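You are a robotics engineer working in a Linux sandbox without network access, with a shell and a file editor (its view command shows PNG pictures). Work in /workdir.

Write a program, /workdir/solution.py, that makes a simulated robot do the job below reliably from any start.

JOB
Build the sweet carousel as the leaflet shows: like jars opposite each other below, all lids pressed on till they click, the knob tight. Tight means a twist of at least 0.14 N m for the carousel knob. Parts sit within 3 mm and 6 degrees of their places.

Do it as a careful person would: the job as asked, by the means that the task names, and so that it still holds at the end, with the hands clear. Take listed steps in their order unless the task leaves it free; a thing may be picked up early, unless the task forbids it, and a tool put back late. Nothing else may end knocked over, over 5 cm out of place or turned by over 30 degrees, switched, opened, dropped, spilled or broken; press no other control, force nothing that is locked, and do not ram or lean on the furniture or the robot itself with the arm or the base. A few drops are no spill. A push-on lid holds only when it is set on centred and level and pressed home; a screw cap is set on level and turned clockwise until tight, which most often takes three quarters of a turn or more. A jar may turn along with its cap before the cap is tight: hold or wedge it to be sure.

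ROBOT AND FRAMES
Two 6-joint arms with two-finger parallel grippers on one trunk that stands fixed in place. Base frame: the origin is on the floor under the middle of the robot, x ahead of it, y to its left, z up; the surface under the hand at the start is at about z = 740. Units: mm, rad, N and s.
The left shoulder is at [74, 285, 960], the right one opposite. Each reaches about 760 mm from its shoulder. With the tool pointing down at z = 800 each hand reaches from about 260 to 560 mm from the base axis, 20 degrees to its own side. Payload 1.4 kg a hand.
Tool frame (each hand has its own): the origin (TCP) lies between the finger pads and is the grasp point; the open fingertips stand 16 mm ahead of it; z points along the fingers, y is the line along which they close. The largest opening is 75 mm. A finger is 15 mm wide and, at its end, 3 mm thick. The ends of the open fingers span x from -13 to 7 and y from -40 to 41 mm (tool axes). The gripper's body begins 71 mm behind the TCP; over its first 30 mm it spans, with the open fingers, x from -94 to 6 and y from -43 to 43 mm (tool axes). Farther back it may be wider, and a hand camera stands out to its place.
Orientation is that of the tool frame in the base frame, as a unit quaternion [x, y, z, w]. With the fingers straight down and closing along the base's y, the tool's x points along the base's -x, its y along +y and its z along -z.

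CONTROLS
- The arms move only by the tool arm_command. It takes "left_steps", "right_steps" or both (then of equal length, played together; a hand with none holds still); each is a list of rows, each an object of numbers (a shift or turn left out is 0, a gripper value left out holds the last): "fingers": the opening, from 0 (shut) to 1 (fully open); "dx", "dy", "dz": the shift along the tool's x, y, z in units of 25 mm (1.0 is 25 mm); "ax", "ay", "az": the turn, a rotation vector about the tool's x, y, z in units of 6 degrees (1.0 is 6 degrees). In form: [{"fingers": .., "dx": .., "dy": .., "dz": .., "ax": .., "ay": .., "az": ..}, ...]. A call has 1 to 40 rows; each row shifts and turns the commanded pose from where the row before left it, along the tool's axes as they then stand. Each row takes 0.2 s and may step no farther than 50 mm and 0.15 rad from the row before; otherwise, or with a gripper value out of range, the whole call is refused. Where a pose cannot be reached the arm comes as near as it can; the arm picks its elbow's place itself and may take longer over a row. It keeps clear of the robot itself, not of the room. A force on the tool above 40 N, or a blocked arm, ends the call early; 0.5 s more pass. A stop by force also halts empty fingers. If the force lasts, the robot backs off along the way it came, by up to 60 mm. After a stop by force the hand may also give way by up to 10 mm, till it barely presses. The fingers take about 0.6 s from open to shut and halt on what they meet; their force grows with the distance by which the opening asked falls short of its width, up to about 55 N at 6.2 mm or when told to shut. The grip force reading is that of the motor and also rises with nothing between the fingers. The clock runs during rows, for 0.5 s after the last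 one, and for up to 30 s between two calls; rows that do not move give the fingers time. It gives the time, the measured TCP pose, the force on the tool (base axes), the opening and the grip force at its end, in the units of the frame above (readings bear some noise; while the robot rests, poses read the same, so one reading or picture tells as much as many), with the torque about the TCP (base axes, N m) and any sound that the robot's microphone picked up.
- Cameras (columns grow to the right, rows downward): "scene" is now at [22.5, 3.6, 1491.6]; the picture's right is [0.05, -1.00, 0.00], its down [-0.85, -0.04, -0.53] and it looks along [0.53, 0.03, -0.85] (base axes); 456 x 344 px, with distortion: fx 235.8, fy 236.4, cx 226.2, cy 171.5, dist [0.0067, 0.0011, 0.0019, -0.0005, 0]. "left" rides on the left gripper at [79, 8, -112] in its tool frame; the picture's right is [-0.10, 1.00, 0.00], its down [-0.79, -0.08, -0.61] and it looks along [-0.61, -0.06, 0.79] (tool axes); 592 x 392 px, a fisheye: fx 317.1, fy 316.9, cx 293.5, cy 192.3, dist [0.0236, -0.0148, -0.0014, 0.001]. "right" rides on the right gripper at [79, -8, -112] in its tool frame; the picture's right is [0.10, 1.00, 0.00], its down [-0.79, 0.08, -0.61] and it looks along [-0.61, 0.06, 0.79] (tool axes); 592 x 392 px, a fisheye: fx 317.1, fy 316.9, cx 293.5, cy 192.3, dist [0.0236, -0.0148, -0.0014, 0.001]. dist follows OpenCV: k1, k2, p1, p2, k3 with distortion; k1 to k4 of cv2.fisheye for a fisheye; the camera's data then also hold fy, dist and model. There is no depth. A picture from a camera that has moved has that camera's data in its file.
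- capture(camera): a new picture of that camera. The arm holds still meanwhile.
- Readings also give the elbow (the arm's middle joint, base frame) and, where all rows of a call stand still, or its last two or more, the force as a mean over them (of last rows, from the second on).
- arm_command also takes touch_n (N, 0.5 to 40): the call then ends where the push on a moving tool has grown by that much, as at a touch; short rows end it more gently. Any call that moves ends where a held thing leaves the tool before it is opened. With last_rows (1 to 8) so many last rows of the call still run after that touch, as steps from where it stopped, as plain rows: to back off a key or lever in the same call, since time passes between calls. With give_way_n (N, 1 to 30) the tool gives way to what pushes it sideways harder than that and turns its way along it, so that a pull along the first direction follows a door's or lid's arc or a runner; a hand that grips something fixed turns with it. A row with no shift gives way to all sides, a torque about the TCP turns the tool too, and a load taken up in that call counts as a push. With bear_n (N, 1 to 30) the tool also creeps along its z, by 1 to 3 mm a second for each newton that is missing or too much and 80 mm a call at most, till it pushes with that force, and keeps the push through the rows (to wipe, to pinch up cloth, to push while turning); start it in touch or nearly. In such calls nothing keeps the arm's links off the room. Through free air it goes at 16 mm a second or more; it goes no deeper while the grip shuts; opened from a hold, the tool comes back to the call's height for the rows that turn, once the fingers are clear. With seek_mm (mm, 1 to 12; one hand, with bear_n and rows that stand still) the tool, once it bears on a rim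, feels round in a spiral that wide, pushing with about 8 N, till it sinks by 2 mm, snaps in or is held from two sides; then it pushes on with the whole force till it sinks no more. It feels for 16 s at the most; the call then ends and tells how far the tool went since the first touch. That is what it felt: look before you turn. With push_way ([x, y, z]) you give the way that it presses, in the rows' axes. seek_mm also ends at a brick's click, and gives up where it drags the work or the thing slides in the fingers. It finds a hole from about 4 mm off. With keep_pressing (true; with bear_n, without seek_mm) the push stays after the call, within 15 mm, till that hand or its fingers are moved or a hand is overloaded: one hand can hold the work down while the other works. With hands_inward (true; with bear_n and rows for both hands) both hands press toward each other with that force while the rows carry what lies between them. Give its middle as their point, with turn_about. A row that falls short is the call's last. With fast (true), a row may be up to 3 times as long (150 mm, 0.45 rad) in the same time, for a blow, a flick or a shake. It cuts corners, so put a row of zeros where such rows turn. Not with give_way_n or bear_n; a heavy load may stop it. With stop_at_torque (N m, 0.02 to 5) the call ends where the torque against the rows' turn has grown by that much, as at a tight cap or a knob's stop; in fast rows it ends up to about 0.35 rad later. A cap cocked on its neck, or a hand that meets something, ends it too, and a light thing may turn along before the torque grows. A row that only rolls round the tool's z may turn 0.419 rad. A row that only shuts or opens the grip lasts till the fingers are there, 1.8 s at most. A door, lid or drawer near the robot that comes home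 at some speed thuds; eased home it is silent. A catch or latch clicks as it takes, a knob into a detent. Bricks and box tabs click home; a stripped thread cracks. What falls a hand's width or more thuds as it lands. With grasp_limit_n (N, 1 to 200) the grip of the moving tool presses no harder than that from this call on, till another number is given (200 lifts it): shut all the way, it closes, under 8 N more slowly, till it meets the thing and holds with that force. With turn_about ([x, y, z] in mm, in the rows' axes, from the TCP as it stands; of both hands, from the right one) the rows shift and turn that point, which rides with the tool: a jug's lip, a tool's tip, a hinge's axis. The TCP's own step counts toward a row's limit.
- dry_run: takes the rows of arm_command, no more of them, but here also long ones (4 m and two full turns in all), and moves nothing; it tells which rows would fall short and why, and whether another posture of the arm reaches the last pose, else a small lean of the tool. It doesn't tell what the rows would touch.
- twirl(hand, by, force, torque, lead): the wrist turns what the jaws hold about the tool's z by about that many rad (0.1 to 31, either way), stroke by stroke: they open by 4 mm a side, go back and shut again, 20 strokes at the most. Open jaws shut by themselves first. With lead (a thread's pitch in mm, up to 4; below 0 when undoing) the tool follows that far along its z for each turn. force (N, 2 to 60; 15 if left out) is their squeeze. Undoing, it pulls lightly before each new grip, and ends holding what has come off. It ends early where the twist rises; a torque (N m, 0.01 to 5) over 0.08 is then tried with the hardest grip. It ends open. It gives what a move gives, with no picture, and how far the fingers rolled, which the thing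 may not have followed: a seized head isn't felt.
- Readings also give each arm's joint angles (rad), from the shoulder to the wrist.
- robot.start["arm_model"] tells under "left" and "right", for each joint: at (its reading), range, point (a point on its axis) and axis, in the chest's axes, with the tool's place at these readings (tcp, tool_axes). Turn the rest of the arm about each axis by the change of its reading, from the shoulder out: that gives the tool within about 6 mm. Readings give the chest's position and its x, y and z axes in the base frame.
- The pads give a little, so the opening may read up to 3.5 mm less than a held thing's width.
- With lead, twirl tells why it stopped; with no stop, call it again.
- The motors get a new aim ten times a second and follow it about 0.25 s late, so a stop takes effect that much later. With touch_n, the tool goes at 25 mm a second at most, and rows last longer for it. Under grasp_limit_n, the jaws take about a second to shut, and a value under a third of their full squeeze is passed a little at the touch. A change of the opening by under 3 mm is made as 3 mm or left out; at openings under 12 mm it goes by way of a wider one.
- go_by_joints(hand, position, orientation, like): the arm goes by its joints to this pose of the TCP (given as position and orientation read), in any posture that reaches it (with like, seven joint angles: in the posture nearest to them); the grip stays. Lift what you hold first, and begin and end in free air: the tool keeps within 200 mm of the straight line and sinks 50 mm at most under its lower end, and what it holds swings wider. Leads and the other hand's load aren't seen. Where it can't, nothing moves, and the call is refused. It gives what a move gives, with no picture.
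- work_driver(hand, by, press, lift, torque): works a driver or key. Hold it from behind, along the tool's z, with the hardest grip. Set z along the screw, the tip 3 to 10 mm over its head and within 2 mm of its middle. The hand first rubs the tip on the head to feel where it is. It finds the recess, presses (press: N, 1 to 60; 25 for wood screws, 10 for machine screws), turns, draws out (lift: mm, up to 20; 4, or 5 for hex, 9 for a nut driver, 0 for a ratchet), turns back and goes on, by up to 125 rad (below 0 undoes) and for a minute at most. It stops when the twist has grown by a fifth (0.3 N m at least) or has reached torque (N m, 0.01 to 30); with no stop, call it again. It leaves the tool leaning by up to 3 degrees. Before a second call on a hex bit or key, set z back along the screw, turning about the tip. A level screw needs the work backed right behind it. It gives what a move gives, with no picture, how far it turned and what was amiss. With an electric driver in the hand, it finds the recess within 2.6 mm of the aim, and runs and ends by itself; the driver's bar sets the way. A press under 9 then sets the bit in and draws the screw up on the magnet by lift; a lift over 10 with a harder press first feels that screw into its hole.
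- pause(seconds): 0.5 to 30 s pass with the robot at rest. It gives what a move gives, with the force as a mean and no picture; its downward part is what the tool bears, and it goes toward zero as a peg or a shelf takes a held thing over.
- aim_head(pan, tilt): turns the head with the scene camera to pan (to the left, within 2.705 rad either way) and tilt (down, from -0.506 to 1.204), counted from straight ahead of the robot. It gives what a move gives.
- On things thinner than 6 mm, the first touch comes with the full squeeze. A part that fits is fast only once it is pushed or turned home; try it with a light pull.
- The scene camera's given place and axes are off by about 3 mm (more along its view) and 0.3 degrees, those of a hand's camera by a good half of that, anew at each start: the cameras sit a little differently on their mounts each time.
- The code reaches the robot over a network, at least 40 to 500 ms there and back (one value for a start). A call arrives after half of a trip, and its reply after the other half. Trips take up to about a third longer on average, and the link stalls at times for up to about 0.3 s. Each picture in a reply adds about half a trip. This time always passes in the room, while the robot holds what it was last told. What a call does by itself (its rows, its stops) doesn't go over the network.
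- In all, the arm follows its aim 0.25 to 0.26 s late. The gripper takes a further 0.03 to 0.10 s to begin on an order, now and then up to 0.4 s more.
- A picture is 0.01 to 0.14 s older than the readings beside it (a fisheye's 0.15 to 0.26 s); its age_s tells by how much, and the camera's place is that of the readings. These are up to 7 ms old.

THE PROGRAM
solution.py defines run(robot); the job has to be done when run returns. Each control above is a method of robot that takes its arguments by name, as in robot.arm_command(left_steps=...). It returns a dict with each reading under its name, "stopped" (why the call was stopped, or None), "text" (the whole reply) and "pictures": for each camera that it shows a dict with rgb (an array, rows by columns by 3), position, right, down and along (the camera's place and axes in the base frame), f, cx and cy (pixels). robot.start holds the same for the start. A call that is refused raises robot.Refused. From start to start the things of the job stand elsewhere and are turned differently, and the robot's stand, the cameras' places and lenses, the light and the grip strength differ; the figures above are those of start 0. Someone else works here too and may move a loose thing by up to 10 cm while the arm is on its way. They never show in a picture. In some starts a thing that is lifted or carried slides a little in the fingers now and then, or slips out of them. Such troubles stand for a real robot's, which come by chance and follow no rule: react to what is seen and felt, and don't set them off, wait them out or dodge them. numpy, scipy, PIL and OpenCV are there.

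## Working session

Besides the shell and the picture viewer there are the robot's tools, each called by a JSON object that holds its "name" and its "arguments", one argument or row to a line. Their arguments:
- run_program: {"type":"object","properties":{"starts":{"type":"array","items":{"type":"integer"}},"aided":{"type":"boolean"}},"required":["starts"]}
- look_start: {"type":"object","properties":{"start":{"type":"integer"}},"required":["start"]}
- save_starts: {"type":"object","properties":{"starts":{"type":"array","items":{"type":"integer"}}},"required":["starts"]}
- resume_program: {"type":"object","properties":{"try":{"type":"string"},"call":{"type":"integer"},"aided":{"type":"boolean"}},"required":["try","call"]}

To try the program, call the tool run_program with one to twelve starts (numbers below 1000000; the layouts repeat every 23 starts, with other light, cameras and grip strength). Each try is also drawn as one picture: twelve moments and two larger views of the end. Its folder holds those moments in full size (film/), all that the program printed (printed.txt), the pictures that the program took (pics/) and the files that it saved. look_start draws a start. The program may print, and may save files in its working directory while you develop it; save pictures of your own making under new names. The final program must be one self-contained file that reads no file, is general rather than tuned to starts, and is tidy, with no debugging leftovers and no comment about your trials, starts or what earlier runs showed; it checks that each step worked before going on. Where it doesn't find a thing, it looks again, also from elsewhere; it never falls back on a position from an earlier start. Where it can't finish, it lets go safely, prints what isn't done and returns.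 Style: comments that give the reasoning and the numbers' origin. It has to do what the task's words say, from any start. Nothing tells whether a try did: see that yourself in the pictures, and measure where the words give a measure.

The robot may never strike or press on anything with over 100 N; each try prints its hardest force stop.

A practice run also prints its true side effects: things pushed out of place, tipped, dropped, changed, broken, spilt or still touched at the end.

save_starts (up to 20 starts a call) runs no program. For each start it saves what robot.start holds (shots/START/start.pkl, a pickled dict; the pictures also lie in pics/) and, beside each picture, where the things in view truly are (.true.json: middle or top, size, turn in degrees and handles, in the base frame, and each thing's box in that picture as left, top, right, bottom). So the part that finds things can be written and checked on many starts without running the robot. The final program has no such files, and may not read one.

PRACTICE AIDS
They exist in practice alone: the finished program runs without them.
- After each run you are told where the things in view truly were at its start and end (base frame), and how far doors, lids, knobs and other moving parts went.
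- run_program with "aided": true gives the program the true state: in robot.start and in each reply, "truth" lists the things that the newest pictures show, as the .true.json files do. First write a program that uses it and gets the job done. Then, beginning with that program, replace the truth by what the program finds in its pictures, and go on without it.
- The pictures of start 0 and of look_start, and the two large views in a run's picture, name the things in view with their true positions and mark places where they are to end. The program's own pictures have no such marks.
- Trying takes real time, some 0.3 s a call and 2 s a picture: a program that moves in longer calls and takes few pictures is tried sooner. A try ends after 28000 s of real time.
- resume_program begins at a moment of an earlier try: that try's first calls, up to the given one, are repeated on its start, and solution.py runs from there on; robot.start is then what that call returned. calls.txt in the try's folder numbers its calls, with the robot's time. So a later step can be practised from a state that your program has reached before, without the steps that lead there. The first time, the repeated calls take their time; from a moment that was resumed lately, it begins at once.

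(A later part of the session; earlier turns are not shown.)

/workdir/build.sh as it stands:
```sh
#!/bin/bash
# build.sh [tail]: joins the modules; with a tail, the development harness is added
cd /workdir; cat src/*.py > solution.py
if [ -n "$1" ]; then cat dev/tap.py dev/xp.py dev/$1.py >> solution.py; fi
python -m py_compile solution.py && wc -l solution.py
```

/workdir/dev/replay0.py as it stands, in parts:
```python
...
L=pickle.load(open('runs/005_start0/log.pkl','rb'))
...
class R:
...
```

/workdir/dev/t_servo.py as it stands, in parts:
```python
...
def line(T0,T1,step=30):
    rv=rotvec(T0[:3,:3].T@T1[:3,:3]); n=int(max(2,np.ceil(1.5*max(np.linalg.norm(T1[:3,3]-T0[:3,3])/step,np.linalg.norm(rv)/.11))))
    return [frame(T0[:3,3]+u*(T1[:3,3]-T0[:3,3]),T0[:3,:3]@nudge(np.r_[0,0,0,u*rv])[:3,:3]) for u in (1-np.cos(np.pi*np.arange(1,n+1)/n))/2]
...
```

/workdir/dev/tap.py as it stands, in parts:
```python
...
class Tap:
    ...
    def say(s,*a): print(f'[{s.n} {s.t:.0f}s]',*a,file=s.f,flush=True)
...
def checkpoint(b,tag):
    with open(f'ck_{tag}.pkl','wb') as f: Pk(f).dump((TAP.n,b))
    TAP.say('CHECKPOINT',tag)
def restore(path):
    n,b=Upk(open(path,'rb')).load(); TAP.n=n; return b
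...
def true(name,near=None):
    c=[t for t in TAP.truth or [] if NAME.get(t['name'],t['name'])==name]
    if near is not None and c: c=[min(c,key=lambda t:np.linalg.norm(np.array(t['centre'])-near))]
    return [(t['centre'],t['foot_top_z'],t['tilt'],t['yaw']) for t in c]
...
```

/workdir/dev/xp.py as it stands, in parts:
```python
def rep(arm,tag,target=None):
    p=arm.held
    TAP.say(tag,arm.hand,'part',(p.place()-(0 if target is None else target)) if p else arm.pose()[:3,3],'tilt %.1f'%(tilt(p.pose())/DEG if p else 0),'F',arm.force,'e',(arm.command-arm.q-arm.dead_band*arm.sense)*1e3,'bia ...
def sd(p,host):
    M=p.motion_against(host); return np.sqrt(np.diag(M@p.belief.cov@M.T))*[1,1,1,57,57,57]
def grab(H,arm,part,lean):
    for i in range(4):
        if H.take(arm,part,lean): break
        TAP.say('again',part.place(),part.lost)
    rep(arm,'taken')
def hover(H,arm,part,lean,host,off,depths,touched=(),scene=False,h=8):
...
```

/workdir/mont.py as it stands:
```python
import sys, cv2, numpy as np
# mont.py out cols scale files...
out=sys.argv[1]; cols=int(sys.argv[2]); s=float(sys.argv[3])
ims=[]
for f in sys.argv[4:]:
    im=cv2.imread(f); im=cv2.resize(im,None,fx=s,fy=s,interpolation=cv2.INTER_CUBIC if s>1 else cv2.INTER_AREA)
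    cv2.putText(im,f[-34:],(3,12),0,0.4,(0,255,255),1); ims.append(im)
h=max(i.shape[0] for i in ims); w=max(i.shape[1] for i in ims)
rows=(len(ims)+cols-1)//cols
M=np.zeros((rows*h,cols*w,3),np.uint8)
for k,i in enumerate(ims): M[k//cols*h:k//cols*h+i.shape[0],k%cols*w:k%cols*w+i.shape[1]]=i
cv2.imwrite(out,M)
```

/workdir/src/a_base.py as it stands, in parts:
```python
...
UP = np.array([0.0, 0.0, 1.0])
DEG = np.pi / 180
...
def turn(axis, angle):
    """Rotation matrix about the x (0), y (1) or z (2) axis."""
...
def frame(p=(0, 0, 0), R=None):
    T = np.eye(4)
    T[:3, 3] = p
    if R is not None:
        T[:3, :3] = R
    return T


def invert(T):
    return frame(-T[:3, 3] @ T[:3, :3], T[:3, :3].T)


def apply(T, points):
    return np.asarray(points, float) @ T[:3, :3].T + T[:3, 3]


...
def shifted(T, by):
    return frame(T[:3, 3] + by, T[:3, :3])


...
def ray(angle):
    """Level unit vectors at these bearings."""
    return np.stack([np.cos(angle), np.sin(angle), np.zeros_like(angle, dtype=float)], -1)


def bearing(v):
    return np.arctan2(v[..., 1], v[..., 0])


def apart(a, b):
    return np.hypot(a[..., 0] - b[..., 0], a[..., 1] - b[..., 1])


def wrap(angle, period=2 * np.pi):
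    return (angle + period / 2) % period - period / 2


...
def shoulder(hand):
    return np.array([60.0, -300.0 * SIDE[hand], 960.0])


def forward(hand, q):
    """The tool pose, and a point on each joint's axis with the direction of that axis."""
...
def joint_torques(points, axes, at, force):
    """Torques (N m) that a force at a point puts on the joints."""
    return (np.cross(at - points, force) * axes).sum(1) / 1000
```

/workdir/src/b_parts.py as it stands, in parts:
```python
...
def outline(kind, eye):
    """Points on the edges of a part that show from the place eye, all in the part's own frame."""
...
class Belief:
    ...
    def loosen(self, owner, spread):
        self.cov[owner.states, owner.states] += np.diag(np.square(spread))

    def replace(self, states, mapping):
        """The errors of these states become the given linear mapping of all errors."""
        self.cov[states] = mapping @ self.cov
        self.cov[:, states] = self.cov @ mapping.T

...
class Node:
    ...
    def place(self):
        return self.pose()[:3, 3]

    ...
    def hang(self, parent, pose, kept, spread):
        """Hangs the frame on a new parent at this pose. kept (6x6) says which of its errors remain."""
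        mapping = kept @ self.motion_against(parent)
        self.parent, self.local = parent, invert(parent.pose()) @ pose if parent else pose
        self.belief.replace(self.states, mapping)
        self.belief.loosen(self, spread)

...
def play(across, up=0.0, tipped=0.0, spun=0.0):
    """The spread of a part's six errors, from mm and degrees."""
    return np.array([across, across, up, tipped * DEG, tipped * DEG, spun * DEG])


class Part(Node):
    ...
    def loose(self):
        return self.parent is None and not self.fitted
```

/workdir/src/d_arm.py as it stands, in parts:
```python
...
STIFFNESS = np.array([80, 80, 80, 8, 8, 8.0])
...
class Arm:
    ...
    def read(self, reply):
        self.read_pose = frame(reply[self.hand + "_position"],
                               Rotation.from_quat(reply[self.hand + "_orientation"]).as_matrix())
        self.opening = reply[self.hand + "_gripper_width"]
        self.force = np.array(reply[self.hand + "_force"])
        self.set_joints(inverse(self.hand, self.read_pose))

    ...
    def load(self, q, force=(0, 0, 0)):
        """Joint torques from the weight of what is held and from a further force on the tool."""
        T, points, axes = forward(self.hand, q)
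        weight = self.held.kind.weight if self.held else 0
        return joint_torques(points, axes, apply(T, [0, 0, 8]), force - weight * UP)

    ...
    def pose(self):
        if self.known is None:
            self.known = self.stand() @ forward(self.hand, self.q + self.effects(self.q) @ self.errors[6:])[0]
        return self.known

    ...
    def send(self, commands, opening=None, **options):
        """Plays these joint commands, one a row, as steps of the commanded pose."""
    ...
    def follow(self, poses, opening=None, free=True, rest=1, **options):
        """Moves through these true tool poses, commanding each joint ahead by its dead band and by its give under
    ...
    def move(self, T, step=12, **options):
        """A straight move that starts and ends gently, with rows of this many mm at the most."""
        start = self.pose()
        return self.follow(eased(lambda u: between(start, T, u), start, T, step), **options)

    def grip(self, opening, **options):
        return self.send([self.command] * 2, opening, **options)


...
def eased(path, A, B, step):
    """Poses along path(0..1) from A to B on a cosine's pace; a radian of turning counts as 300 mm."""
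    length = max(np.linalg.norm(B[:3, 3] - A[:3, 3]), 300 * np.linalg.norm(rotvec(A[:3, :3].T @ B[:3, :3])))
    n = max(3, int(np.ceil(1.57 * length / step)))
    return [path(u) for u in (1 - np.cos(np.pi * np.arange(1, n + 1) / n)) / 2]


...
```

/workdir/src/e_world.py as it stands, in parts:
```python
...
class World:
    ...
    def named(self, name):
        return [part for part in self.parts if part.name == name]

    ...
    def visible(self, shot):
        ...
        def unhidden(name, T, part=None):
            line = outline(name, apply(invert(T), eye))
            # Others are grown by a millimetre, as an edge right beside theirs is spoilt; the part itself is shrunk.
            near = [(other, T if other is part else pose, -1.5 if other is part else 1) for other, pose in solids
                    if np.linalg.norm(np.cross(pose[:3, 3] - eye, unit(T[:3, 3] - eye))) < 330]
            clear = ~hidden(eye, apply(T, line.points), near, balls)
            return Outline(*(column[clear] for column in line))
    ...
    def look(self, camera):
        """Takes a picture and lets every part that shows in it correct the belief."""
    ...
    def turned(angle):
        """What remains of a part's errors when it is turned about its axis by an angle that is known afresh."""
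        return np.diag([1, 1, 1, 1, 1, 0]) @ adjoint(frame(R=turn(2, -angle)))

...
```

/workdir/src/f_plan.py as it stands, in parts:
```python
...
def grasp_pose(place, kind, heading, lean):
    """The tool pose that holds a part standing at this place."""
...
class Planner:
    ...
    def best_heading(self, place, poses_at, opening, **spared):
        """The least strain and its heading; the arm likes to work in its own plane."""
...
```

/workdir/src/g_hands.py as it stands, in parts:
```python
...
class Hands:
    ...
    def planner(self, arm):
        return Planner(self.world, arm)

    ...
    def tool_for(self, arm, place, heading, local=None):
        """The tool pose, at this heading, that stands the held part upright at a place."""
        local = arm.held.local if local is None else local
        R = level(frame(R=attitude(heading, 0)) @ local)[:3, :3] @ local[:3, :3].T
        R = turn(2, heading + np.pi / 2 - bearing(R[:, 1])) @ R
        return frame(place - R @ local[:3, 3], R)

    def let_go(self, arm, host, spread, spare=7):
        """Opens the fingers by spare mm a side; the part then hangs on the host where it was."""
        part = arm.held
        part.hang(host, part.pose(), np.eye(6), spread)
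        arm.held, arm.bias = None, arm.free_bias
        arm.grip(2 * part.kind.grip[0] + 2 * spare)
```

```bash
cd /workdir && ls runs runs/010_start0 | head -120 && cat runs/010_start0/calls.txt | tail -30 && tail -40 runs/010_start0/trace.txt; nproc; free -g
```

```text
runs:
002_start1
004_start0
005_start0
006_start0
007_start0
008_start0
008_start7
009_start0
009_start11
009_start15
009_start2
010_start0

runs/010_start0:
calls.txt
ck_tier.pkl
ck_washer.pkl
film
film.png
log.pkl
o019.jpg
o021.jpg
o026.jpg
o028.jpg
o029.jpg
o032.jpg
o036.jpg
o040.jpg
o042.jpg
o044.jpg
o049.jpg
o051.jpg
o052.jpg
o055.jpg
o059.jpg
o063.jpg
pics
printed.txt
solution.py
trace.txt
34 95.4 s arm_command
35 98.6 s arm_command
36 99.1 s capture
37 101.0 s arm_command
38 103.2 s arm_command
39 105.0 s arm_command
40 105.5 s capture
41 110.5 s arm_command
42 111.0 s capture
43 113.9 s arm_command
44 114.4 s capture
45 116.7 s arm_command
46 118.4 s arm_command
47 120.7 s arm_command
48 127.5 s arm_command
49 128.0 s capture
50 130.4 s arm_command
51 130.9 s capture
52 131.7 s capture
53 133.9 s arm_command
54 136.1 s arm_command
55 136.6 s capture
56 138.7 s arm_command
57 140.4 s arm_command
58 143.6 s arm_command
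59 144.2 s capture
60 146.1 s arm_command
61 148.3 s arm_command
62 150.3 s arm_command
63 150.8 s capture
[28 85s] look left ww:0.0/4 n 9
[29 85s] look scene  n 18
[29 85s] hover left part [-1.7 -0.4  6.4] tilt 0.4 F [ 1.5 -1.7  1.4] e [-1.5 -2.4 -3.5 -5.  -2.6  1.7] bias [ 1.  -0.4 -3.2 -0.5  0.4  3.3] w 29.4
[29 85s] sd [2.2 2.2 2.7 2.9 2.9 0.1] [([531.0, -7.0, 970.0], [966.0, 974.0], 1, 75.0)] [528.9  -4.9 967.4] [530.5  -4.5 740. ]
[31 91s] in7 left part [ 0.8 -0.2 -7.2] tilt 0.1 F [ 0.9 -0.5  0.7] e [ 1.6 -5.   0.4 -3.   3.   3.2] bias [ 0.5 -0.1 -5.   1.3  0.6  3. ] w 29.4
[32 91s] look left ww:0.0/0 n 9
[32 91s] in7 left part [-0.1 -0.2 -6.4] tilt 0.0 F [ 0.9 -0.5  0.7] e [-0.5 -1.4 -3.1 -1.7  0.3  1.6] bias [ 0.5 -0.1 -5.   1.3  0.6  3. ] w 29.4
[33 93s] in20 left part [  0.8  -0.2 -13. ] tilt 0.5 F [-1.8  1.2  4.6] e [  2.5   6.1   7.2 -11.1   4.8   4.2] bias [ 0.5 -0.1 -5.   1.3  0.6  3. ] w 29.4
[34 95s] in40 left part [  0.3  -1.1 -14.5] tilt 1.8 F [-4.   2.4  9. ] e [ -1.4  35.   23.3 -33.6   0.6   3.4] bias [ 0.5 -0.1 -5.   1.3  0.6  3. ] w 29.4
[35 99s] deep left part [ 21.5 -15.4 -13.6] tilt 10.7 F [-9.3  6.4 14.1] e [-0.3 92.2 37.  51.5 -2.9  3.7] bias [ 0.5 -0.1 -5.   1.3  0.6  3. ] w 29.4
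[36 99s] look left ff:0.0/0 wl:0.9/11 ww:0.0/6 n 5
[36 99s] [([552.0, -20.0, 958.0], [951.0, 965.0], 9, 75.0)] [([541.0, -13.0, 858.0], [737.0, 979.0], 6, -87.0)]
[37 101s]   TEXT heard: thud
[37 101s] released left part [525.3   0.9 885.4] tilt 0.0 F [ 0.1  0.4 -0.4] e [  0.5 -10.5  -3.1  -1.1  -1.6   4.4] bias [ 1.8  0.2 -3.7  1.7 -0.7  2.8] w 45.4
[40 105s] look left ww:1.0/4 n 16
[40 105s] seat [-0.2 -0.3 34.5] [0.3 0.3 0.3 0.6 0.6 0. ] [([530.0, -8.0, 779.0], [775.0, 783.0], 0, 73.0)] [([530.0, -7.0, 850.0], [740.0, 961.0], 0, -87.0)]
[40 105s] CHECKPOINT washer
[42 110s] look left  n 3
[44 114s] look left  n 1
[47 121s] taken left part [510.6 404.4 782.6] tilt 0.2 F [ 0.3  1.2 -4.5] e [  1.1 -18.6  -8.3 -32.8  -0.1   3.1] bias [ 0.8 -2.4 -1.3  2.9 -0.   2.9] w 24.5
[47 121s] place cost 0.3616635556614056 0.0
[48 128s] above left part [ 0.7 -0.1 33.3] tilt 0.3 F [-5.   2.5 -5.4] e [  2.7 -21.6  -6.9 -38.2   3.1   1. ] bias [ 1.4 -4.3  0.3  2.3  1.3  2.3] w 24.5
[49 128s] look left lt:0.9/2 n 5
[49 128s] looked left part [-0.4  0.5 32.3] tilt 0.6 F [-5.   2.5 -5.4] e [  1.  -20.1  -6.  -39.6   1.6  -0. ] bias [ 1.4 -4.3  0.3  2.3  1.3  2.3] w 24.5
[51 130s] look left lt:0.9/0 n 5
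[52 130s] look scene lt:1.0/1 ww:1.0/0 n 20
[52 130s] hover left part [-0.7  0.7  4.8] tilt 0.6 F [ 3.5 -2.4 -1.3] e [  1.6 -21.7  -6.6 -44.9   2.4   0.7] bias [ 2.2 -6.   0.5  1.3  3.1  2.1] w 24.5
[52 130s] sd [0.5 0.3 0.5 0.2 0.2 0.2] [([530.0, -7.0, 980.0], [964.0, 996.0], 0, -67.0)] [529.2  -4.  965.8] [529.9  -4.8 740. ]
[54 136s] in7 left part [-0.2 -0.2 -8.4] tilt 0.2 F [ 3.3 -2.4 -1.5] e [  0.2 -21.2 -13.6 -34.2   0.4   2.6] bias [ 2.2 -5.6 -1.3  3.8  4.1  2.1] w 24.5
[55 136s] look left lt:0.8/0 n 5
[55 136s] in7 left part [-1.4 -0.8 -7.8] tilt 0.2 F [ 3.3 -2.4 -1.5] e [ -1.3 -19.6 -12.9 -36.7  -1.6   0.7] bias [ 2.2 -5.6 -1.3  3.8  4.1  2.1] w 24.5
[56 139s] in20 left part [ -0.2   0.2 -20.8] tilt 0.2 F [ 0.9 -0.4 -1.4] e [  2.8 -19.2 -14.7 -33.7   1.8   5.2] bias [ 2.2 -5.6 -1.3  3.8  4.1  2.1] w 24.5
[57 140s] in40 left part [  0.8   0.6 -39.4] tilt 0.2 F [-1.1  0.1 -0.7] e [  2.6 -19.6  -8.9 -37.3   2.2   6.6] bias [ 2.2 -5.6 -1.3  3.8  4.1  2.1] w 24.5
[58 144s] deep left part [   0.5    0.1 -113. ] tilt 0.3 F [-0.2  0.3 -0.8] e [  1.1 -15.2 -12.4 -34.4  -0.5   0.2] bias [ 2.2 -5.6 -1.3  3.8  4.1  2.1] w 24.5
[59 144s] look left lt:0.8/0 n 7
[59 144s] [([530.0, -8.0, 863.0], [847.0, 878.0], 0, -67.0)] [([530.0, -7.0, 850.0], [740.0, 961.0], 0, -87.0)]
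[60 146s] released left part [528.8  -4.4 881.6] tilt 0.0 F [-1.2  0.4  0.1] e [  1.7 -15.6 -10.6  -9.7   2.7   2.8] bias [ 0.6  0.3 -1.9  1.  -0.2  2.8] w 39.5
[63 150s] look left lt:1.0/0* gj:0.0/0 n 15
[63 150s] seat [-0.2  0.1 43.4] [0.3 0.3 0.2 0.2 0.2 0.3] [([530.0, -7.0, 798.0], [783.0, 813.0], 0, -67.0)] [([530.0, -7.0, 850.0], [740.0, 961.0], 0, -87.0)]
[63 150s] CHECKPOINT tier
2
               total        used        free      shared  buff/cache   available
Mem:               3           0           3           0           0           3
Swap:              0           0           0
```

View /workdir/start0/pics/000_scene.png

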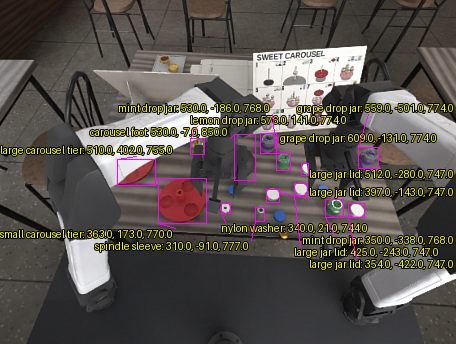

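View /workdir/runs/010_start0/film.png

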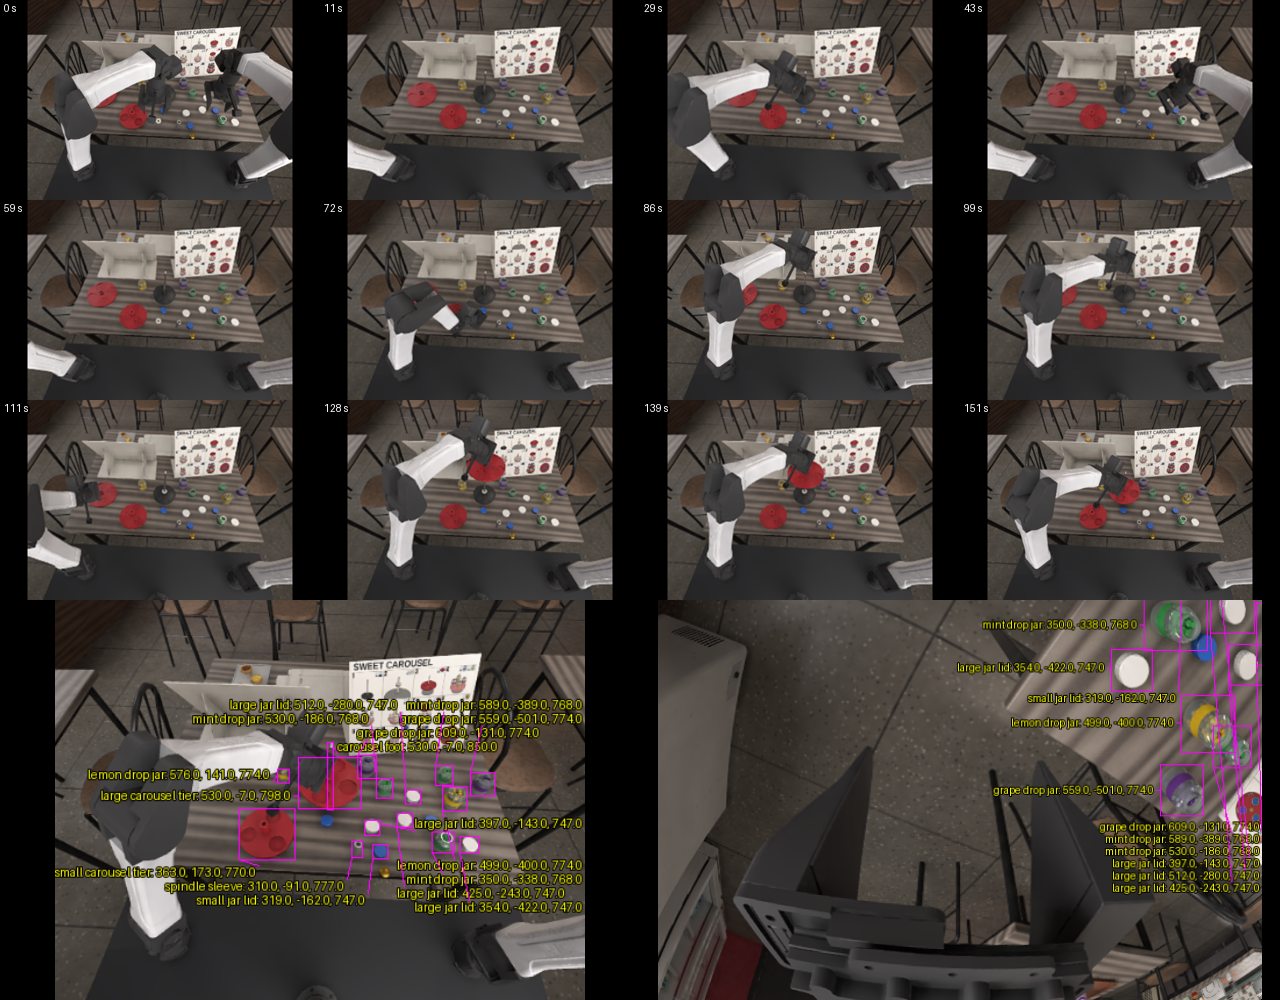

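```bash
cd /workdir && ls v | head -80; cat shots/0/pics/000_scene.true.json | head -50; cat lay.py | head -40
```

```text
a.png
b.png
c.png
{"time_s": 0.0, "things": [{"name": "carousel foot", "centre": [530.0, -7.0, 850.0], "size": [150.0, 150.0, 221.0], "yaw": -87.0, "tilt": 0, "foot_top_z": [740.0, 961.0], "box": [234, 134, 255, 180]}, {"name": "nylon washer", "centre": [340.0, 21.0, 744.0], "size": [32.0, 30.0, 8.0], "yaw": 62.0, "tilt": 0, "foot_top_z": [740.0, 748.0], "box": [221, 203, 230, 213]}, {"name": "large carousel tier", "centre": [510.0, 402.0, 755.0], "size": [196.0, 196.0, 30.0], "yaw": -21.0, "tilt": 0, "foot_top_z": [740.0, 770.0], "box": [117, 159, 155, 185]}, {"name": "lemon drop jar", "centre": [576.0, 141.0, 774.0], "size": [54.0, 54.0, 69.0], "yaw": -69.0, "tilt": 0, "foot_top_z": [740.0, 809.0], "box": [190, 138, 204, 154]}, {"name": "grape drop jar", "centre": [609.0, -131.0, 774.0], "size": [54.0, 54.0, 69.0], "yaw": -95.0, "tilt": 0, "foot_top_z": [740.0, 809.0], "box": [260, 133, 276, 153]}, {"name": "lemon drop jar", "centre": [499.0, -400.0, 774.0], "size": [54.0, 54.0, 69.0], "yaw": -90.0, "tilt": 0, "foot_top_z": [740.0, 809.0]}, {"name": "grape drop jar", "centre": [559.0, -501.0, 774.0], "size": [54.0, 54.0, 69.0], "yaw": 8.0, "tilt": 0, "foot_top_z": [740.0, 809.0], "box": [358, 147, 378, 168]}, {"name": "small carousel tier", "centre": [363.0, 173.0, 770.0], "size": [164.0, 164.0, 60.0], "yaw": -90.0, "tilt": 0, "foot_top_z": [740.0, 800.0], "box": [158, 178, 206, 223]}, {"name": "mint drop jar", "centre": [589.0, -389.0, 768.0], "size": [46.0, 46.0, 57.0], "yaw": -18.0, "tilt": 0, "foot_top_z": [740.0, 797.0]}, {"name": "mint drop jar", "centre": [530.0, -186.0, 768.0], "size": [46.0, 46.0, 57.0], "yaw": 95.0, "tilt": 0, "foot_top_z":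 [740.0, 797.0], "box": [276, 153, 290, 170]}, {"name": "mint drop jar", "centre": [350.0, -338.0, 768.0], "size": [46.0, 46.0, 57.0], "yaw": 18.0, "tilt": 0, "foot_top_z": [740.0, 797.0], "box": [325, 199, 343, 217]}, {"name": "spindle sleeve", "centre": [310.0, -91.0, 777.0], "size": [22.0, 21.0, 75.0], "yaw": 125.0, "tilt": 0, "foot_top_z": [740.0, 815.0], "box": [255, 207, 264, 221]}, {"name": "large jar lid", "centre": [397.0, -143.0, 747.0], "size": [44.0, 44.0, 15.0], "yaw": -179.0, "tilt": 0, "foot_top_z": [740.0, 755.0], "box": [266, 189, 279, 202]}, {"name": "large jar lid", "centre": [512.0, -280.0, 747.0], "size": [44.0, 44.0, 15.0], "yaw": -71.0, "tilt": 0, "foot_top_z": [740.0, 755.0], "box": [301, 163, 308, 175]}, {"name": "large jar lid", "centre": [425.0, -243.0, 747.0], "size": [44.0, 44.0, 15.0], "yaw": 22.0, "tilt": 0, "foot_top_z": [740.0, 755.0], "box": [294, 183, 307, 195]}, {"name": "large jar lid", "centre": [354.0, -422.0, 747.0], "size": [44.0, 44.0, 15.0], "yaw": 66.0, "tilt": 0, "foot_top_z": [740.0, 755.0], "box": [348, 203, 364, 217]}]}import json,cv2,numpy as np
M=np.full((4*300,6*320,3),255,np.uint8)
col={'carousel foot':(0,0,0),'nylon washer':(200,200,0),'large carousel tier':(0,0,255),'small carousel tier':(0,0,180),'lemon drop jar':(0,200,230),'grape drop jar':(200,0,160),'mint drop jar':(0,170,0),'spindle sleeve':(100,100,100),'large jar lid':(190,190,190)}
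for s in range(23):
    T=json.load(open(f'shots/{s}/pics/000_scene.true.json'))['things']
    ox,oy=s%6*320,s//6*300
    P=lambda x,y:(int(ox+180-y*0.2),int(oy+260-x*0.2))
    cv2.putText(M,str(s),(ox+5,oy+20),0,0.6,(0,0,0),1)
    for sy in (300,-300):
        cv2.circle(M,P(60,sy),3,(255,0,0),-1); cv2.ellipse(M,P(60,sy),(int(600*.2),)*2,0,180,360,(255,200,200),1)
    for t in T: cv2.circle(M,P(*t['centre'][:2]),int(t['size'][0]*.1),col[t['name']],-1)
cv2.imwrite('v/b.png',M)
```

```bash
cd /workdir && cat dev/replay0.py && python - <<'EOF'
import re
p='src/d_arm.py'; s=open(p).read()
s=s.replace('''    def grip(self, opening, **options):
''','''    def bearing_down(self, newtons):
        """How far each joint must be commanded ahead for the tool to press straight down with this force."""
        T, points, axes = forward(self.hand, self.q)
        return joint_torques(points, axes, apply(T, [0, 0, 8]), -newtons * UP) / STIFFNESS

    def grip(self, opening, **options):
''')
open(p,'w').write(s)
p='src/e_world.py'; s=open(p).read()
s=s.replace('''            line = outline(name, apply(invert(T), eye))
            # Others''','''            line = outline(name, apply(invert(T), eye))
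            if part and not part.loose():
                # Off the table, a white part may show against the still whiter leaflet.
                line.mix[(line.mix > 0).all(1)] = 0
            # Others''')
open(p,'w').write(s)
EOF
cat > dev/t3.py <<'EOF'
def pockets(t): return [apply(t.pose(),[*p,0]) for p in t.kind.pockets]
def nearest_pocket(t,arm): return min(range(len(t.kind.pockets)),key=lambda i:apart(pockets(t)[i],shoulder(arm.hand)))
def main(robot):
    H=restore('/workdir/runs/010_start0/ck_tier.pkl'); w=H.world; L,R=H.arms
    tier=w.named('large tier')[0]; foot=w.named('foot')[0]
    jar=min(w.named('lemon jar'),key=lambda p:apart(p.place(),shoulder('left')))
    i=nearest_pocket(tier,L); off=np.r_[tier.kind.pockets[i],10]
    TAP.say('phi',wrap(bearing(pockets(tier)[i]-foot.place())-bearing(shoulder('left')-foot.place()))/DEG)
    grab(H,L,jar,35*DEG)
    tg,hd=hover(H,L,jar,35*DEG,tier,off,(35,-6),scene=False)
    L.move(H.tool_for(L,tg()-4*UP,hd),free=False); rep(L,'in4',tg())
    L.move(H.tool_for(L,tg()-9*UP,hd),free=False); rep(L,'in9',tg())
    base=L.command.copy(); L.send([base+L.bearing_down(3)]*2); rep(L,'push3',tg()); w.look('left'); rep(L,'push3',tg()); TAP.say(true('lemon jar',jar.place()),true('large tier'))
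    L.send([base]*2); rep(L,'push0',tg())
    checkpoint(H,'jar_held')
    # carry it round toward the right arm
    c=foot.place(); a0=bearing(tg()-c); a1=a0+wrap(bearing(shoulder('right')-c)-a0); z=jar.place()[2]; TAP.say('turn by',(a1-a0)/DEG)
    def at(a): return np.r_[(c+64*ray(a))[:2],z]
    pl=H.planner(L); cost,hd1=pl.best_heading(at(a1),lambda a:[grasp_pose(at(a1),jar.kind,a,35*DEG)],70,touched=(tier,)); TAP.say('cost',cost,(hd1-hd)/DEG)
    path=lambda u:H.tool_for(L,at(a0+u*(a1-a0)),hd+u*(hd1-hd))
    for u0,u1 in ((0,.5),(.5,1)):
        L.follow(eased(lambda u:path(u0+u*(u1-u0)),path(u0),path(u1),8),free=False); rep(L,'turned',at(a0+u1*(a1-a0)))
    done=wrap(bearing(jar.place()-c)-a0)
    tier.hang(foot,tier.pose()@frame(R=turn(2,done)),w.turned(done),play(0,spun=3))
    H.let_go(L,tier,play(1,1,1)); jar.fitted=True; rep(L,'released')
    L.move(shifted(L.pose(),-30*ray(hd1)+50*UP),step=20); w.belief.loosen(foot,play(1)); w.look('left')
    TAP.say('jar local',jar.local[:3,3],off,sd(jar,tier),true('lemon jar',jar.place()),true('large tier'),true('foot'))
    checkpoint(H,'jar')
    lid=min(w.named('white lid'),key=lambda p:apart(p.place(),np.array([397,-143,0])))
    grab(H,R,lid,35*DEG)
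    tg,hd=hover(H,R,lid,35*DEG,jar,[0,0,69],(35,-10))
    for d in (3,8,13):
        R.move(H.tool_for(R,tg()-d*UP,hd),free=False); rep(R,'in%d'%d,tg())
    w.look('right'); rep(R,'in',tg()); TAP.say(true('white lid',lid.place()),true('lemon jar',jar.place()))
    checkpoint(H,'lid_held')
    base=R.command.copy(); unit_push=R.bearing_down(1)
    for f in range(3,28,3):
        r=R.send([base+(f-1.5)*unit_push]+[base+f*unit_push]*3); rep(R,'push%d'%f,tg()); TAP.say('   M',r['right_moment'],'dq',(R.command-R.q)*1e3)
        if 'click' in r['text']: break
    w.look('right'); TAP.say(true('white lid',lid.place()),true('lemon jar',jar.place()),true('large tier'),true('foot'))
    R.send([base+u*f*unit_push for u in (.75,.5,.25,0,0)]); rep(R,'eased',tg())
    H.let_go(R,jar,play(1,2,1)); lid.fitted=True
    R.move(shifted(R.pose(),-30*ray(hd)+35*UP),step=20); w.belief.loosen(tier,play(0,spun=2)); w.look('right')
    TAP.say('lid local',lid.local[:3,3],sd(lid,jar),true('white lid',lid.place()),true('lemon jar',jar.place()),true('large tier'),true('foot'))
    checkpoint(H,'lid')
EOF
./build.sh t3
```

```text
# replays the pictures of run 005 through the new filter
import sys,pickle,time
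src=''.join(open(f'/workdir/src/{n}.py').read() for n in('a_base','b_parts','c_vision','d_arm','e_world','f_plan')); exec(compile(src,'sol','exec'))
np.set_printoptions(suppress=True,precision=1,linewidth=200)
L=pickle.load(open('runs/005_start0/log.pkl','rb'))
NAME={'carousel foot':'foot','nylon washer':'washer','large carousel tier':'large tier','small carousel tier':'small tier','lemon drop jar':'lemon jar','grape drop jar':'grape jar','mint drop jar':'mint jar','spindle sleeve':'sleeve','large jar lid':'white lid'}
class R:
    start=L[0][2]
    def capture(s,camera): return s.cur
r=R(); w=World(r); ims=[]
for i,(n,k,rep) in enumerate(L):
    if n=='arm_command':
        for h,a in w.arms.items():
            if h+'_steps' in k: q=a.q; a.read(rep); a.sense=np.clip(a.sense+(a.q-q)/.003,-1,1)
    if n=='capture':
        r.cur=rep; t0=time.time()
        if not w.parts:
            shot=w.shoot('scene'); G=np.stack(np.meshgrid(np.arange(200,800,3.),np.arange(-700,700,3.),[740.]),-1).reshape(-1,3)
            for name in KINDS:
                c=candidates(shot,name,G,np.array([89,81,78.])); print(name,[(round(float(s),2),p[:2].astype(int).tolist()) for s,p in c])
                for s,p in c[:KINDS[name].count]: w.add(name,p,6)
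            T=rep['truth']; print(time.time()-t0)
        shot=w.look(k['camera'])
        err=[min(np.linalg.norm(p.place()[:2]-t['centre'][:2]) for p in w.named(NAME[t['name']])) for t in T]
        print(i,k['camera'],'%.2fs'%(time.time()-t0),' '.join('%s:%.1f/%d'%(p.name[0]+p.name.split()[-1][0],p.sighting.share,p.sighting.surprise) for p in w.parts if p.sighting),'| err %.1f %.1f'%(np.median(err),max(err)))
for a in w.arms.values(): print(a.errors[:3],a.errors[3:]*1e3,(invert(a.mount)@a.camera.local)[:3,3])
1306 solution.py
```

{"name": "resume_program", "arguments": {
  "try": "010_start0",
  "call": 63,
  "aided": true
}}

```text
start 0: the program ran to its end; ended at 243 s after 43 calls; force stops 0; side effects: sc low lid0 is still touched; picture: runs/011_start0/film.png
truly, at the start (base frame, mm): carousel foot middle [530.0, -7.0, 850.0], turned -87.0 degrees; nylon washer middle [340.0, 21.0, 744.0], turned 62.0 degrees; large carousel tier middle [510.0, 402.0, 755.0], turned -21.0 degrees; lemon drop jar middle [576.0, 141.0, 774.0], turned -69.0 degrees; grape drop jar middle [609.0, -131.0, 774.0], turned -95.0 degrees; lemon drop jar middle [499.0, -400.0, 774.0], turned -90.0 degrees; grape drop jar middle [559.0, -501.0, 774.0], turned 8.0 degrees; small carousel tier middle [363.0, 173.0, 770.0], turned -90.0 degrees; mint drop jar middle [589.0, -389.0, 768.0], turned -18.0 degrees; mint drop jar middle [530.0, -186.0, 768.0], turned 95.0 degrees; mint drop jar middle [350.0, -338.0, 768.0], turned 18.0 degrees; spindle sleeve middle [310.0, -91.0, 777.0], turned 125.0 degrees; large jar lid middle [397.0, -143.0, 747.0], turned -179.0 degrees; large jar lid middle [512.0, -280.0, 747.0], turned -71.0 degrees; large jar lid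 middle [425.0, -243.0, 747.0], turned 22.0 degrees; large jar lid middle [354.0, -422.0, 747.0], turned 66.0 degrees
truly, at the end (base frame, mm): carousel foot middle [530.0, -7.0, 850.0], turned -87.0 degrees; large carousel tier middle [531.0, -7.0, 799.0], turned -15.0 degrees; lemon drop jar middle [475.0, -39.0, 817.0], turned -44.0 degrees; grape drop jar middle [609.0, -131.0, 774.0], turned -95.0 degrees; lemon drop jar middle [499.0, -400.0, 774.0], turned -90.0 degrees; grape drop jar middle [559.0, -501.0, 774.0], turned 8.0 degrees; small carousel tier middle [363.0, 173.0, 770.0], turned -90.0 degrees; mint drop jar middle [589.0, -389.0, 768.0], turned -18.0 degrees; mint drop jar middle [530.0, -186.0, 768.0], turned 95.0 degrees; mint drop jar middle [350.0, -338.0, 768.0], turned 18.0 degrees; spindle sleeve middle [310.0, -91.0, 777.0], turned 125.0 degrees; large jar lid middle [474.0, -40.0, 852.0], turned -173.0 degrees; large jar lid middle [512.0, -280.0, 747.0], turned -71.0 degrees; large jar lid middle [425.0, -243.0, 747.0], turned 22.0 degrees; large jar lid middle [354.0, -422.0, 747.0], turned 66.0 degrees; small jar lid middle [319.0, -162.0, 747.0], turned -179.0 degrees
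Traceback (most recent call last):
  File "solution.py", line 1227, in run
    try: main(TAP)
         ~~~~^^^^^
  File "solution.py", line 1299, in main
    r=R.send([base+(f-1.5)*unit_push]+[base+f*unit_push]*3); rep(R,'push%d'%f,tg()); TAP.say('   M',r['right_moment'],'dq',(R.command-R.q)*1e3)
  File "solution.py", line 695, in send
    raise Trouble(f"the {self.hand} arm was stopped: {reply['stopped']}")
<run_path>.Trouble: the right arm was stopped: stopped in row 4 (right hand): the arm was blocked; the commanded pose is now the measured one
```

```bash
cd /workdir && cat runs/011_start0/trace.txt | cut -c1-260; ls runs/011_start0
```

```text
[63 0s] phi 10.679349138350966
[65 154s] look left lt:0.9/0 wl:0.6/0 n 10
[67 157s] look left lt:0.9/0 n 7
[70 165s] taken left part [573.2 146.3 780. ] tilt 0.4 F [-1.  -0.7 -3.9] e [  3.  -13.1 -12.9  -9.2  -2.2   2.7] bias [ 1.5 -3.8 -2.1  0.3 -0.6  2.8] w 53.1
[70 165s] place cost 0.1497954740716043 0.0
[71 169s] above left part [-0.3  0.1 34.2] tilt 0.3 F [-0.9  1.8 -1.9] e [  2.  -14.2  -0.4 -21.5   0.5   3. ] bias [ 1.7 -5.3  0.  -1.9 -0.1  2.8] w 53.1
[72 169s] look left lt:1.0/1 lj:1.0/0 n 12
[72 169s] looked left part [-1.5  0.1 34.5] tilt 0.5 F [-0.9  1.8 -1.9] e [  0.1 -11.7  -1.3 -22.8  -1.5   0.3] bias [ 1.7 -5.3  0.  -1.9 -0.1  2.8] w 53.1
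[74 172s] look left lt:1.0/0 ff:0.7/0 lj:1.0/0 n 14
[74 172s] hover left part [-1.3 -0.2  8.7] tilt 0.3 F [ 0.   0.6 -0.7] e [  1.9  -6.  -10.7 -15.    2.4   1.1] bias [ 2.1 -4.5 -1.6 -0.6  1.2  2.5] w 53.1
[74 172s] sd [0.4 0.3 0.4 0.3 0.4 0.2] [([470.0, 16.0, 836.0], [801.0, 870.0], 0, -74.0)] [469.   19.6 802.1] [529.5  -4.4 783.3]
[75 175s] in4 left part [-1.5  2.  -5.8] tilt 0.3 F [-1.4  0.7 -0.5] e [  3.5 -10.2 -12.1 -15.4   0.7   1.9] bias [ 2.1 -4.5 -1.6 -0.6  1.2  2.5] w 53.1
[76 176s] in9 left part [-0.1  0.5 -7.3] tilt 0.1 F [-1.2  2.2  0.6] e [  3.2  -7.   -3.4 -22.6   1.9   3.5] bias [ 2.1 -4.5 -1.6 -0.6  1.2  2.5] w 53.1
[77 178s] push3 left part [ 0.3  2.2 -8.9] tilt 0.3 F [0.5 0.2 2.4] e [ 3.6 10.5  3.4 29.8 -2.7  5.7] bias [ 2.1 -4.5 -1.6 -0.6  1.2  2.5] w 53.1
[78 178s] look left lt:0.5/0 lj:1.0/0 n 13
[78 178s] push3 left part [-0.2  0.6 -7.4] tilt 0.3 F [0.5 0.2 2.4] e [ 0.6 12.4  3.8 27.3 -2.2  4.7] bias [ 2.1 -4.5 -1.6 -0.6  1.2  2.5] w 53.1
[78 178s] [([471.0, 17.0, 820.0], [785.0, 855.0], 1, -74.0)] [([530.0, -7.0, 798.0], [780.0, 816.0], 1, -68.0)]
[79 180s] push0 left part [ 1.2 -0.  -7.2] tilt 0.5 F [-1.1  1.2  0.2] e [  0.8  -7.1  -8.3 -12.8  -4.    5.9] bias [ 2.1 -4.5 -1.6 -0.6  1.2  2.5] w 53.1
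[79 180s] CHECKPOINT jar_held
[79 180s] turn by 54.463428921798624
[79 180s] cost 0.6105369540856788 32.66771225264661
[80 185s] turned left part [0.2 2.9 0.1] tilt 0.4 F [-2.7  3.3 -0.8] e [  4.2  -5.1 -14.1 -10.1   0.7  10.6] bias [ 2.1 -4.5 -1.6 -0.6  1.2  2.5] w 53.1
[81 189s] turned left part [-0.3  1.9  0.5] tilt 0.4 F [-1.5  2.2 -0.7] e [  1.9  -6.1 -12.5  -9.9   2.   10.6] bias [ 2.1 -4.5 -1.6 -0.6  1.2  2.5] w 53.1
[82 191s] released left part [474.7 -40.1 837.2] tilt 0.0 F [-1.3  1.7  0. ] e [  0.9  -6.6 -11.8   2.1   1.6   3.9] bias [ 0.9 -2.4  1.2 -2.5 -0.8  2.8] w 68.2
[84 193s] look left lt:0.0/2 ff:0.7/0 lj:0.9/8 n 8
[84 193s] jar local [-63.5   0.1   0.8] [-64.   0.  10.] [0.7 3.4 0.7 0.5 0.6 3. ] [([475.0, -40.0, 817.0], [781.0, 854.0], 4, -42.0)] [([531.0, -7.0, 799.0], [775.0, 822.0], 4, -15.0)] [([530.0, -7.0, 850.0], [740.0, 961.0], 0, -87.0)]
[84 193s] CHECKPOINT jar
[87 208s] look right lt:0.0/0 lj:1.0/4 n 14
[89 212s] look right lt:0.0/0 lj:1.0/0 ss:0.7/0 n 10
[92 219s] taken right part [ 395.3 -139.2  785. ] tilt 0.5 F [ 1.3  1.2 -1. ] e [-1.2 -1.8  3.7 -8.8  0.6 -0.6] bias [-1.  -0.6  0.1  0.5 -1.  -2.2] w 43.0
[92 219s] place cost 3.7879932573183535 0.0
[93 222s] above right part [ 0.7 -0.7 36.4] tilt 0.1 F [-4.5 -2.9 -1.6] e [ 1.7 -1.5  5.9 -7.7 -0.1 -0.4] bias [-0.2 -0.7  2.2 -1.8 -0.7 -1.6] w 43.0
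[94 222s] look right lt:0.5/9 wl:0.8/0 lj:0.9/0 n 6
[94 222s] looked right part [ 3.4  0.3 36.9] tilt 0.5 F [-4.5 -2.9 -1.6] e [ 2.7 -2.2  7.  -7.9 -0.1  1.8] bias [-0.2 -0.7  2.2 -1.8 -0.7 -1.6] w 43.0
[96 225s] look right lt:0.0/3 wl:0.8/0 lj:0.9/1 n 5
[96 225s] hover right part [ 1.9  1.  10.9] tilt 0.6 F [-0.2 -0.2  1.5] e [-0.1  1.4  3.  -0.1 -0.7  1.5] bias [-0.   0.7  1.9 -0.5 -0.4 -1. ] w 43.0
[96 225s] sd [0.7 0.5 0.4 0.4 0.5 0.2] [([474.0, -42.0, 871.0], [863.0, 879.0], 0, -173.0)] [475.3 -38.  862.8] [476.4 -36.6 783. ]
[97 228s] in3 right part [-0.1  0.5 -1.5] tilt 0.2 F [-0.4 -1.   0.3] e [-1.6  3.4  2.1 -2.6 -1.   1.2] bias [-0.   0.7  1.9 -0.5 -0.4 -1. ] w 43.0
[98 229s] in8 right part [ 1.2  1.2 -5.9] tilt 0.4 F [-0.8 -0.6  1.1] e [-0.4  2.3  4.6 -0.1  0.7  2.3] bias [-0.   0.7  1.9 -0.5 -0.4 -1. ] w 43.0
[99 231s] in13 right part [ 1.6  1.3 -8.7] tilt 0.8 F [-1.2 -0.7  1.8] e [-0.1  9.   0.5  4.5 -0.2 -2.1] bias [-0.   0.7  1.9 -0.5 -0.4 -1. ] w 43.0
[100 231s] look right lt:0.0/3 ff:0.7/0 wl:0.8/0 lj:1.0/0 n 6
[100 231s] in right part [ 2.2  2.1 -8.3] tilt 0.8 F [-1.2 -0.7  1.8] e [-0.3  5.4  6.7 -0.6 -0.8 -0.7] bias [-0.   0.7  1.9 -0.5 -0.4 -1. ] w 43.0
[100 231s] [([474.0, -41.0, 852.0], [844.0, 860.0], 1, -173.0)] [([475.0, -40.0, 817.0], [781.0, 854.0], 4, -43.0)]
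[100 231s] CHECKPOINT lid_held
[101 234s] push3 right part [ 1.3  1.2 -9.6] tilt 0.8 F [-1.  -1.1  4.5] e [ 2.  24.3 12.8 48.7  2.9 -1.6] bias [-0.   0.7  1.9 -0.5 -0.4 -1. ] w 43.0
[101 234s]    M [0.03, -0.03, -0.04] dq [ 2.5 33.1 18.  44.6  5.3  2.5]
[102 235s] push6 right part [  0.3   0.9 -11.2] tilt 0.4 F [-0.1 -0.4  6.7] e [ 1.1 38.5 27.2 89.1  1.  -2.5] bias [-0.   0.7  1.9 -0.5 -0.4 -1. ] w 43.0
[102 235s]    M [0.09, -0.07, -0.01] dq [ 1.5 47.3 32.4 84.9  3.4  1.6]
[103 237s] push9 right part [ -1.5   0.7 -12.4] tilt 0.4 F [ 0.3  0.1 11. ] e [  0.9  55.9  38.2 130.7   3.8  -2.1] bias [-0.   0.7  1.9 -0.5 -0.4 -1. ] w 43.0
[103 237s]    M [0.16, -0.1, -0.01] dq [  1.4  64.7  43.3 126.5   6.2   1.9]
[104 239s] push12 right part [ -2.9   0.  -13.8] tilt 0.7 F [ 0.7  0.4 13.3] e [  1.5  71.1  52.  169.3   5.1  -2.6] bias [-0.   0.7  1.9 -0.5 -0.4 -1. ] w 43.0
[104 239s]    M [0.14, -0.12, 0.03] dq [  1.9  79.9  57.2 165.1   7.5   1.5]
[105 241s] push15 right part [ -4.1   0.1 -14.7] tilt 0.8 F [-0.2 -0.7 15.6] e [  0.3  88.   64.  212.2   5.2  -1.7] bias [-0.   0.7  1.9 -0.5 -0.4 -1. ] w 43.0
[105 241s]    M [0.14, -0.14, -0.02] dq [  0.8  96.8  69.2 208.    7.6   2.4]
[106 243s]   TEXT stopped in row 4 (right hand): the arm was blocked; the commanded pose is now the measured one
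Traceback (most recent call last):
  File "solution.py", line 1227, in run
    try: main(TAP)
         ~~~~^^^^^
  File "solution.py", line 1299, in main
    r=R.send([base+(f-1.5)*unit_push]+[base+f*unit_push]*3); rep(R,'push%d'%f,tg()); TAP.say('   M',r['right_moment'],'dq',(R.command-R.q)*1e3)
  File "solution.py", line 695, in send
    raise Trouble(f"the {self.hand} arm was stopped: {reply['stopped']}")
<run_path>.Trouble: the right arm was stopped: stopped in row 4 (right hand): the arm was blocked; the commanded pose is now the measured one
calls.txt
ck_jar.pkl
ck_jar_held.pkl
ck_lid_held.pkl
film
film.png
log.pkl
o065.jpg
o067.jpg
o072.jpg
o074.jpg
o078.jpg
o084.jpg
o087.jpg
o089.jpg
o094.jpg
o096.jpg
o100.jpg
pics
printed.txt
solution.py
trace.txt
```

```bash
cd /workdir && tail -12 runs/011_start0/calls.txt; python mont.py a.png 2 0.9 runs/011_start0/o078.jpg runs/011_start0/o084.jpg runs/011_start0/o096.jpg runs/011_start0/o100.jpg; ls v; python - <<'EOF'
import pickle
L=pickle.load(open('runs/011_start0/log.pkl','rb'))
print(L[-1][2]['text'][:1500])
EOF
```

```text
95 225.0 s arm_command
96 225.4 s capture
97 227.5 s arm_command
98 229.3 s arm_command
99 231.0 s arm_command
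100 231.5 s capture
101 233.6 s arm_command
102 235.4 s arm_command
103 237.2 s arm_command
104 239.0 s arm_command
105 240.7 s arm_command
106 243.1 s arm_command
a.png
b.png
c.png
time: 243.1
left_position: [141.0, 536.2, 1010.4]
left_orientation: [-0.56, 0.827, 0.018, 0.034]
left_force: [-0.3, -0.2, -0.2]
left_mean force: [0.54, 0.8, -0.16]
left_moment: [-0.02, -0.02, 0.01]
left_gripper_width: 68.2
left_gripper_force: 0.1
left_joint angles: [-1.239, 0.017, 0.0, 1.676, 1.372, 1.559, -0.049]
left_elbow: [67.9, 323.0, 1224.1]
right_position: [465.3, -36.2, 870.9]
right_orientation: [-0.277, 0.902, 0.09, 0.318]
right_force: [0.2, -0.5, 4.3]
right_mean force: [1.3, 0.52, 17.73]
right_moment: [0.06, -0.08, 0.02]
right_gripper_width: 43.0
right_gripper_force: 32.1
right_joint angles: [0.579, 0.475, 0.0, 1.782, 0.211, 1.574, -0.017]
right_elbow: [178.1, -223.1, 1195.1]
right joints allow a turn about the tool's z of: [2.094, -2.094]
chest position: [-0.1, -0.0, 960.0]
chest axes: [[1.0, 0.0, 0.0001], [0.0, 1.0, 0.0], [-0.0001, 0.0, 1.0]]
head pan, tilt: [0.051, 1.016]
stops so far: 1
stopped in row 4 (right hand): the arm was blocked; the commanded pose is now the measured one
```

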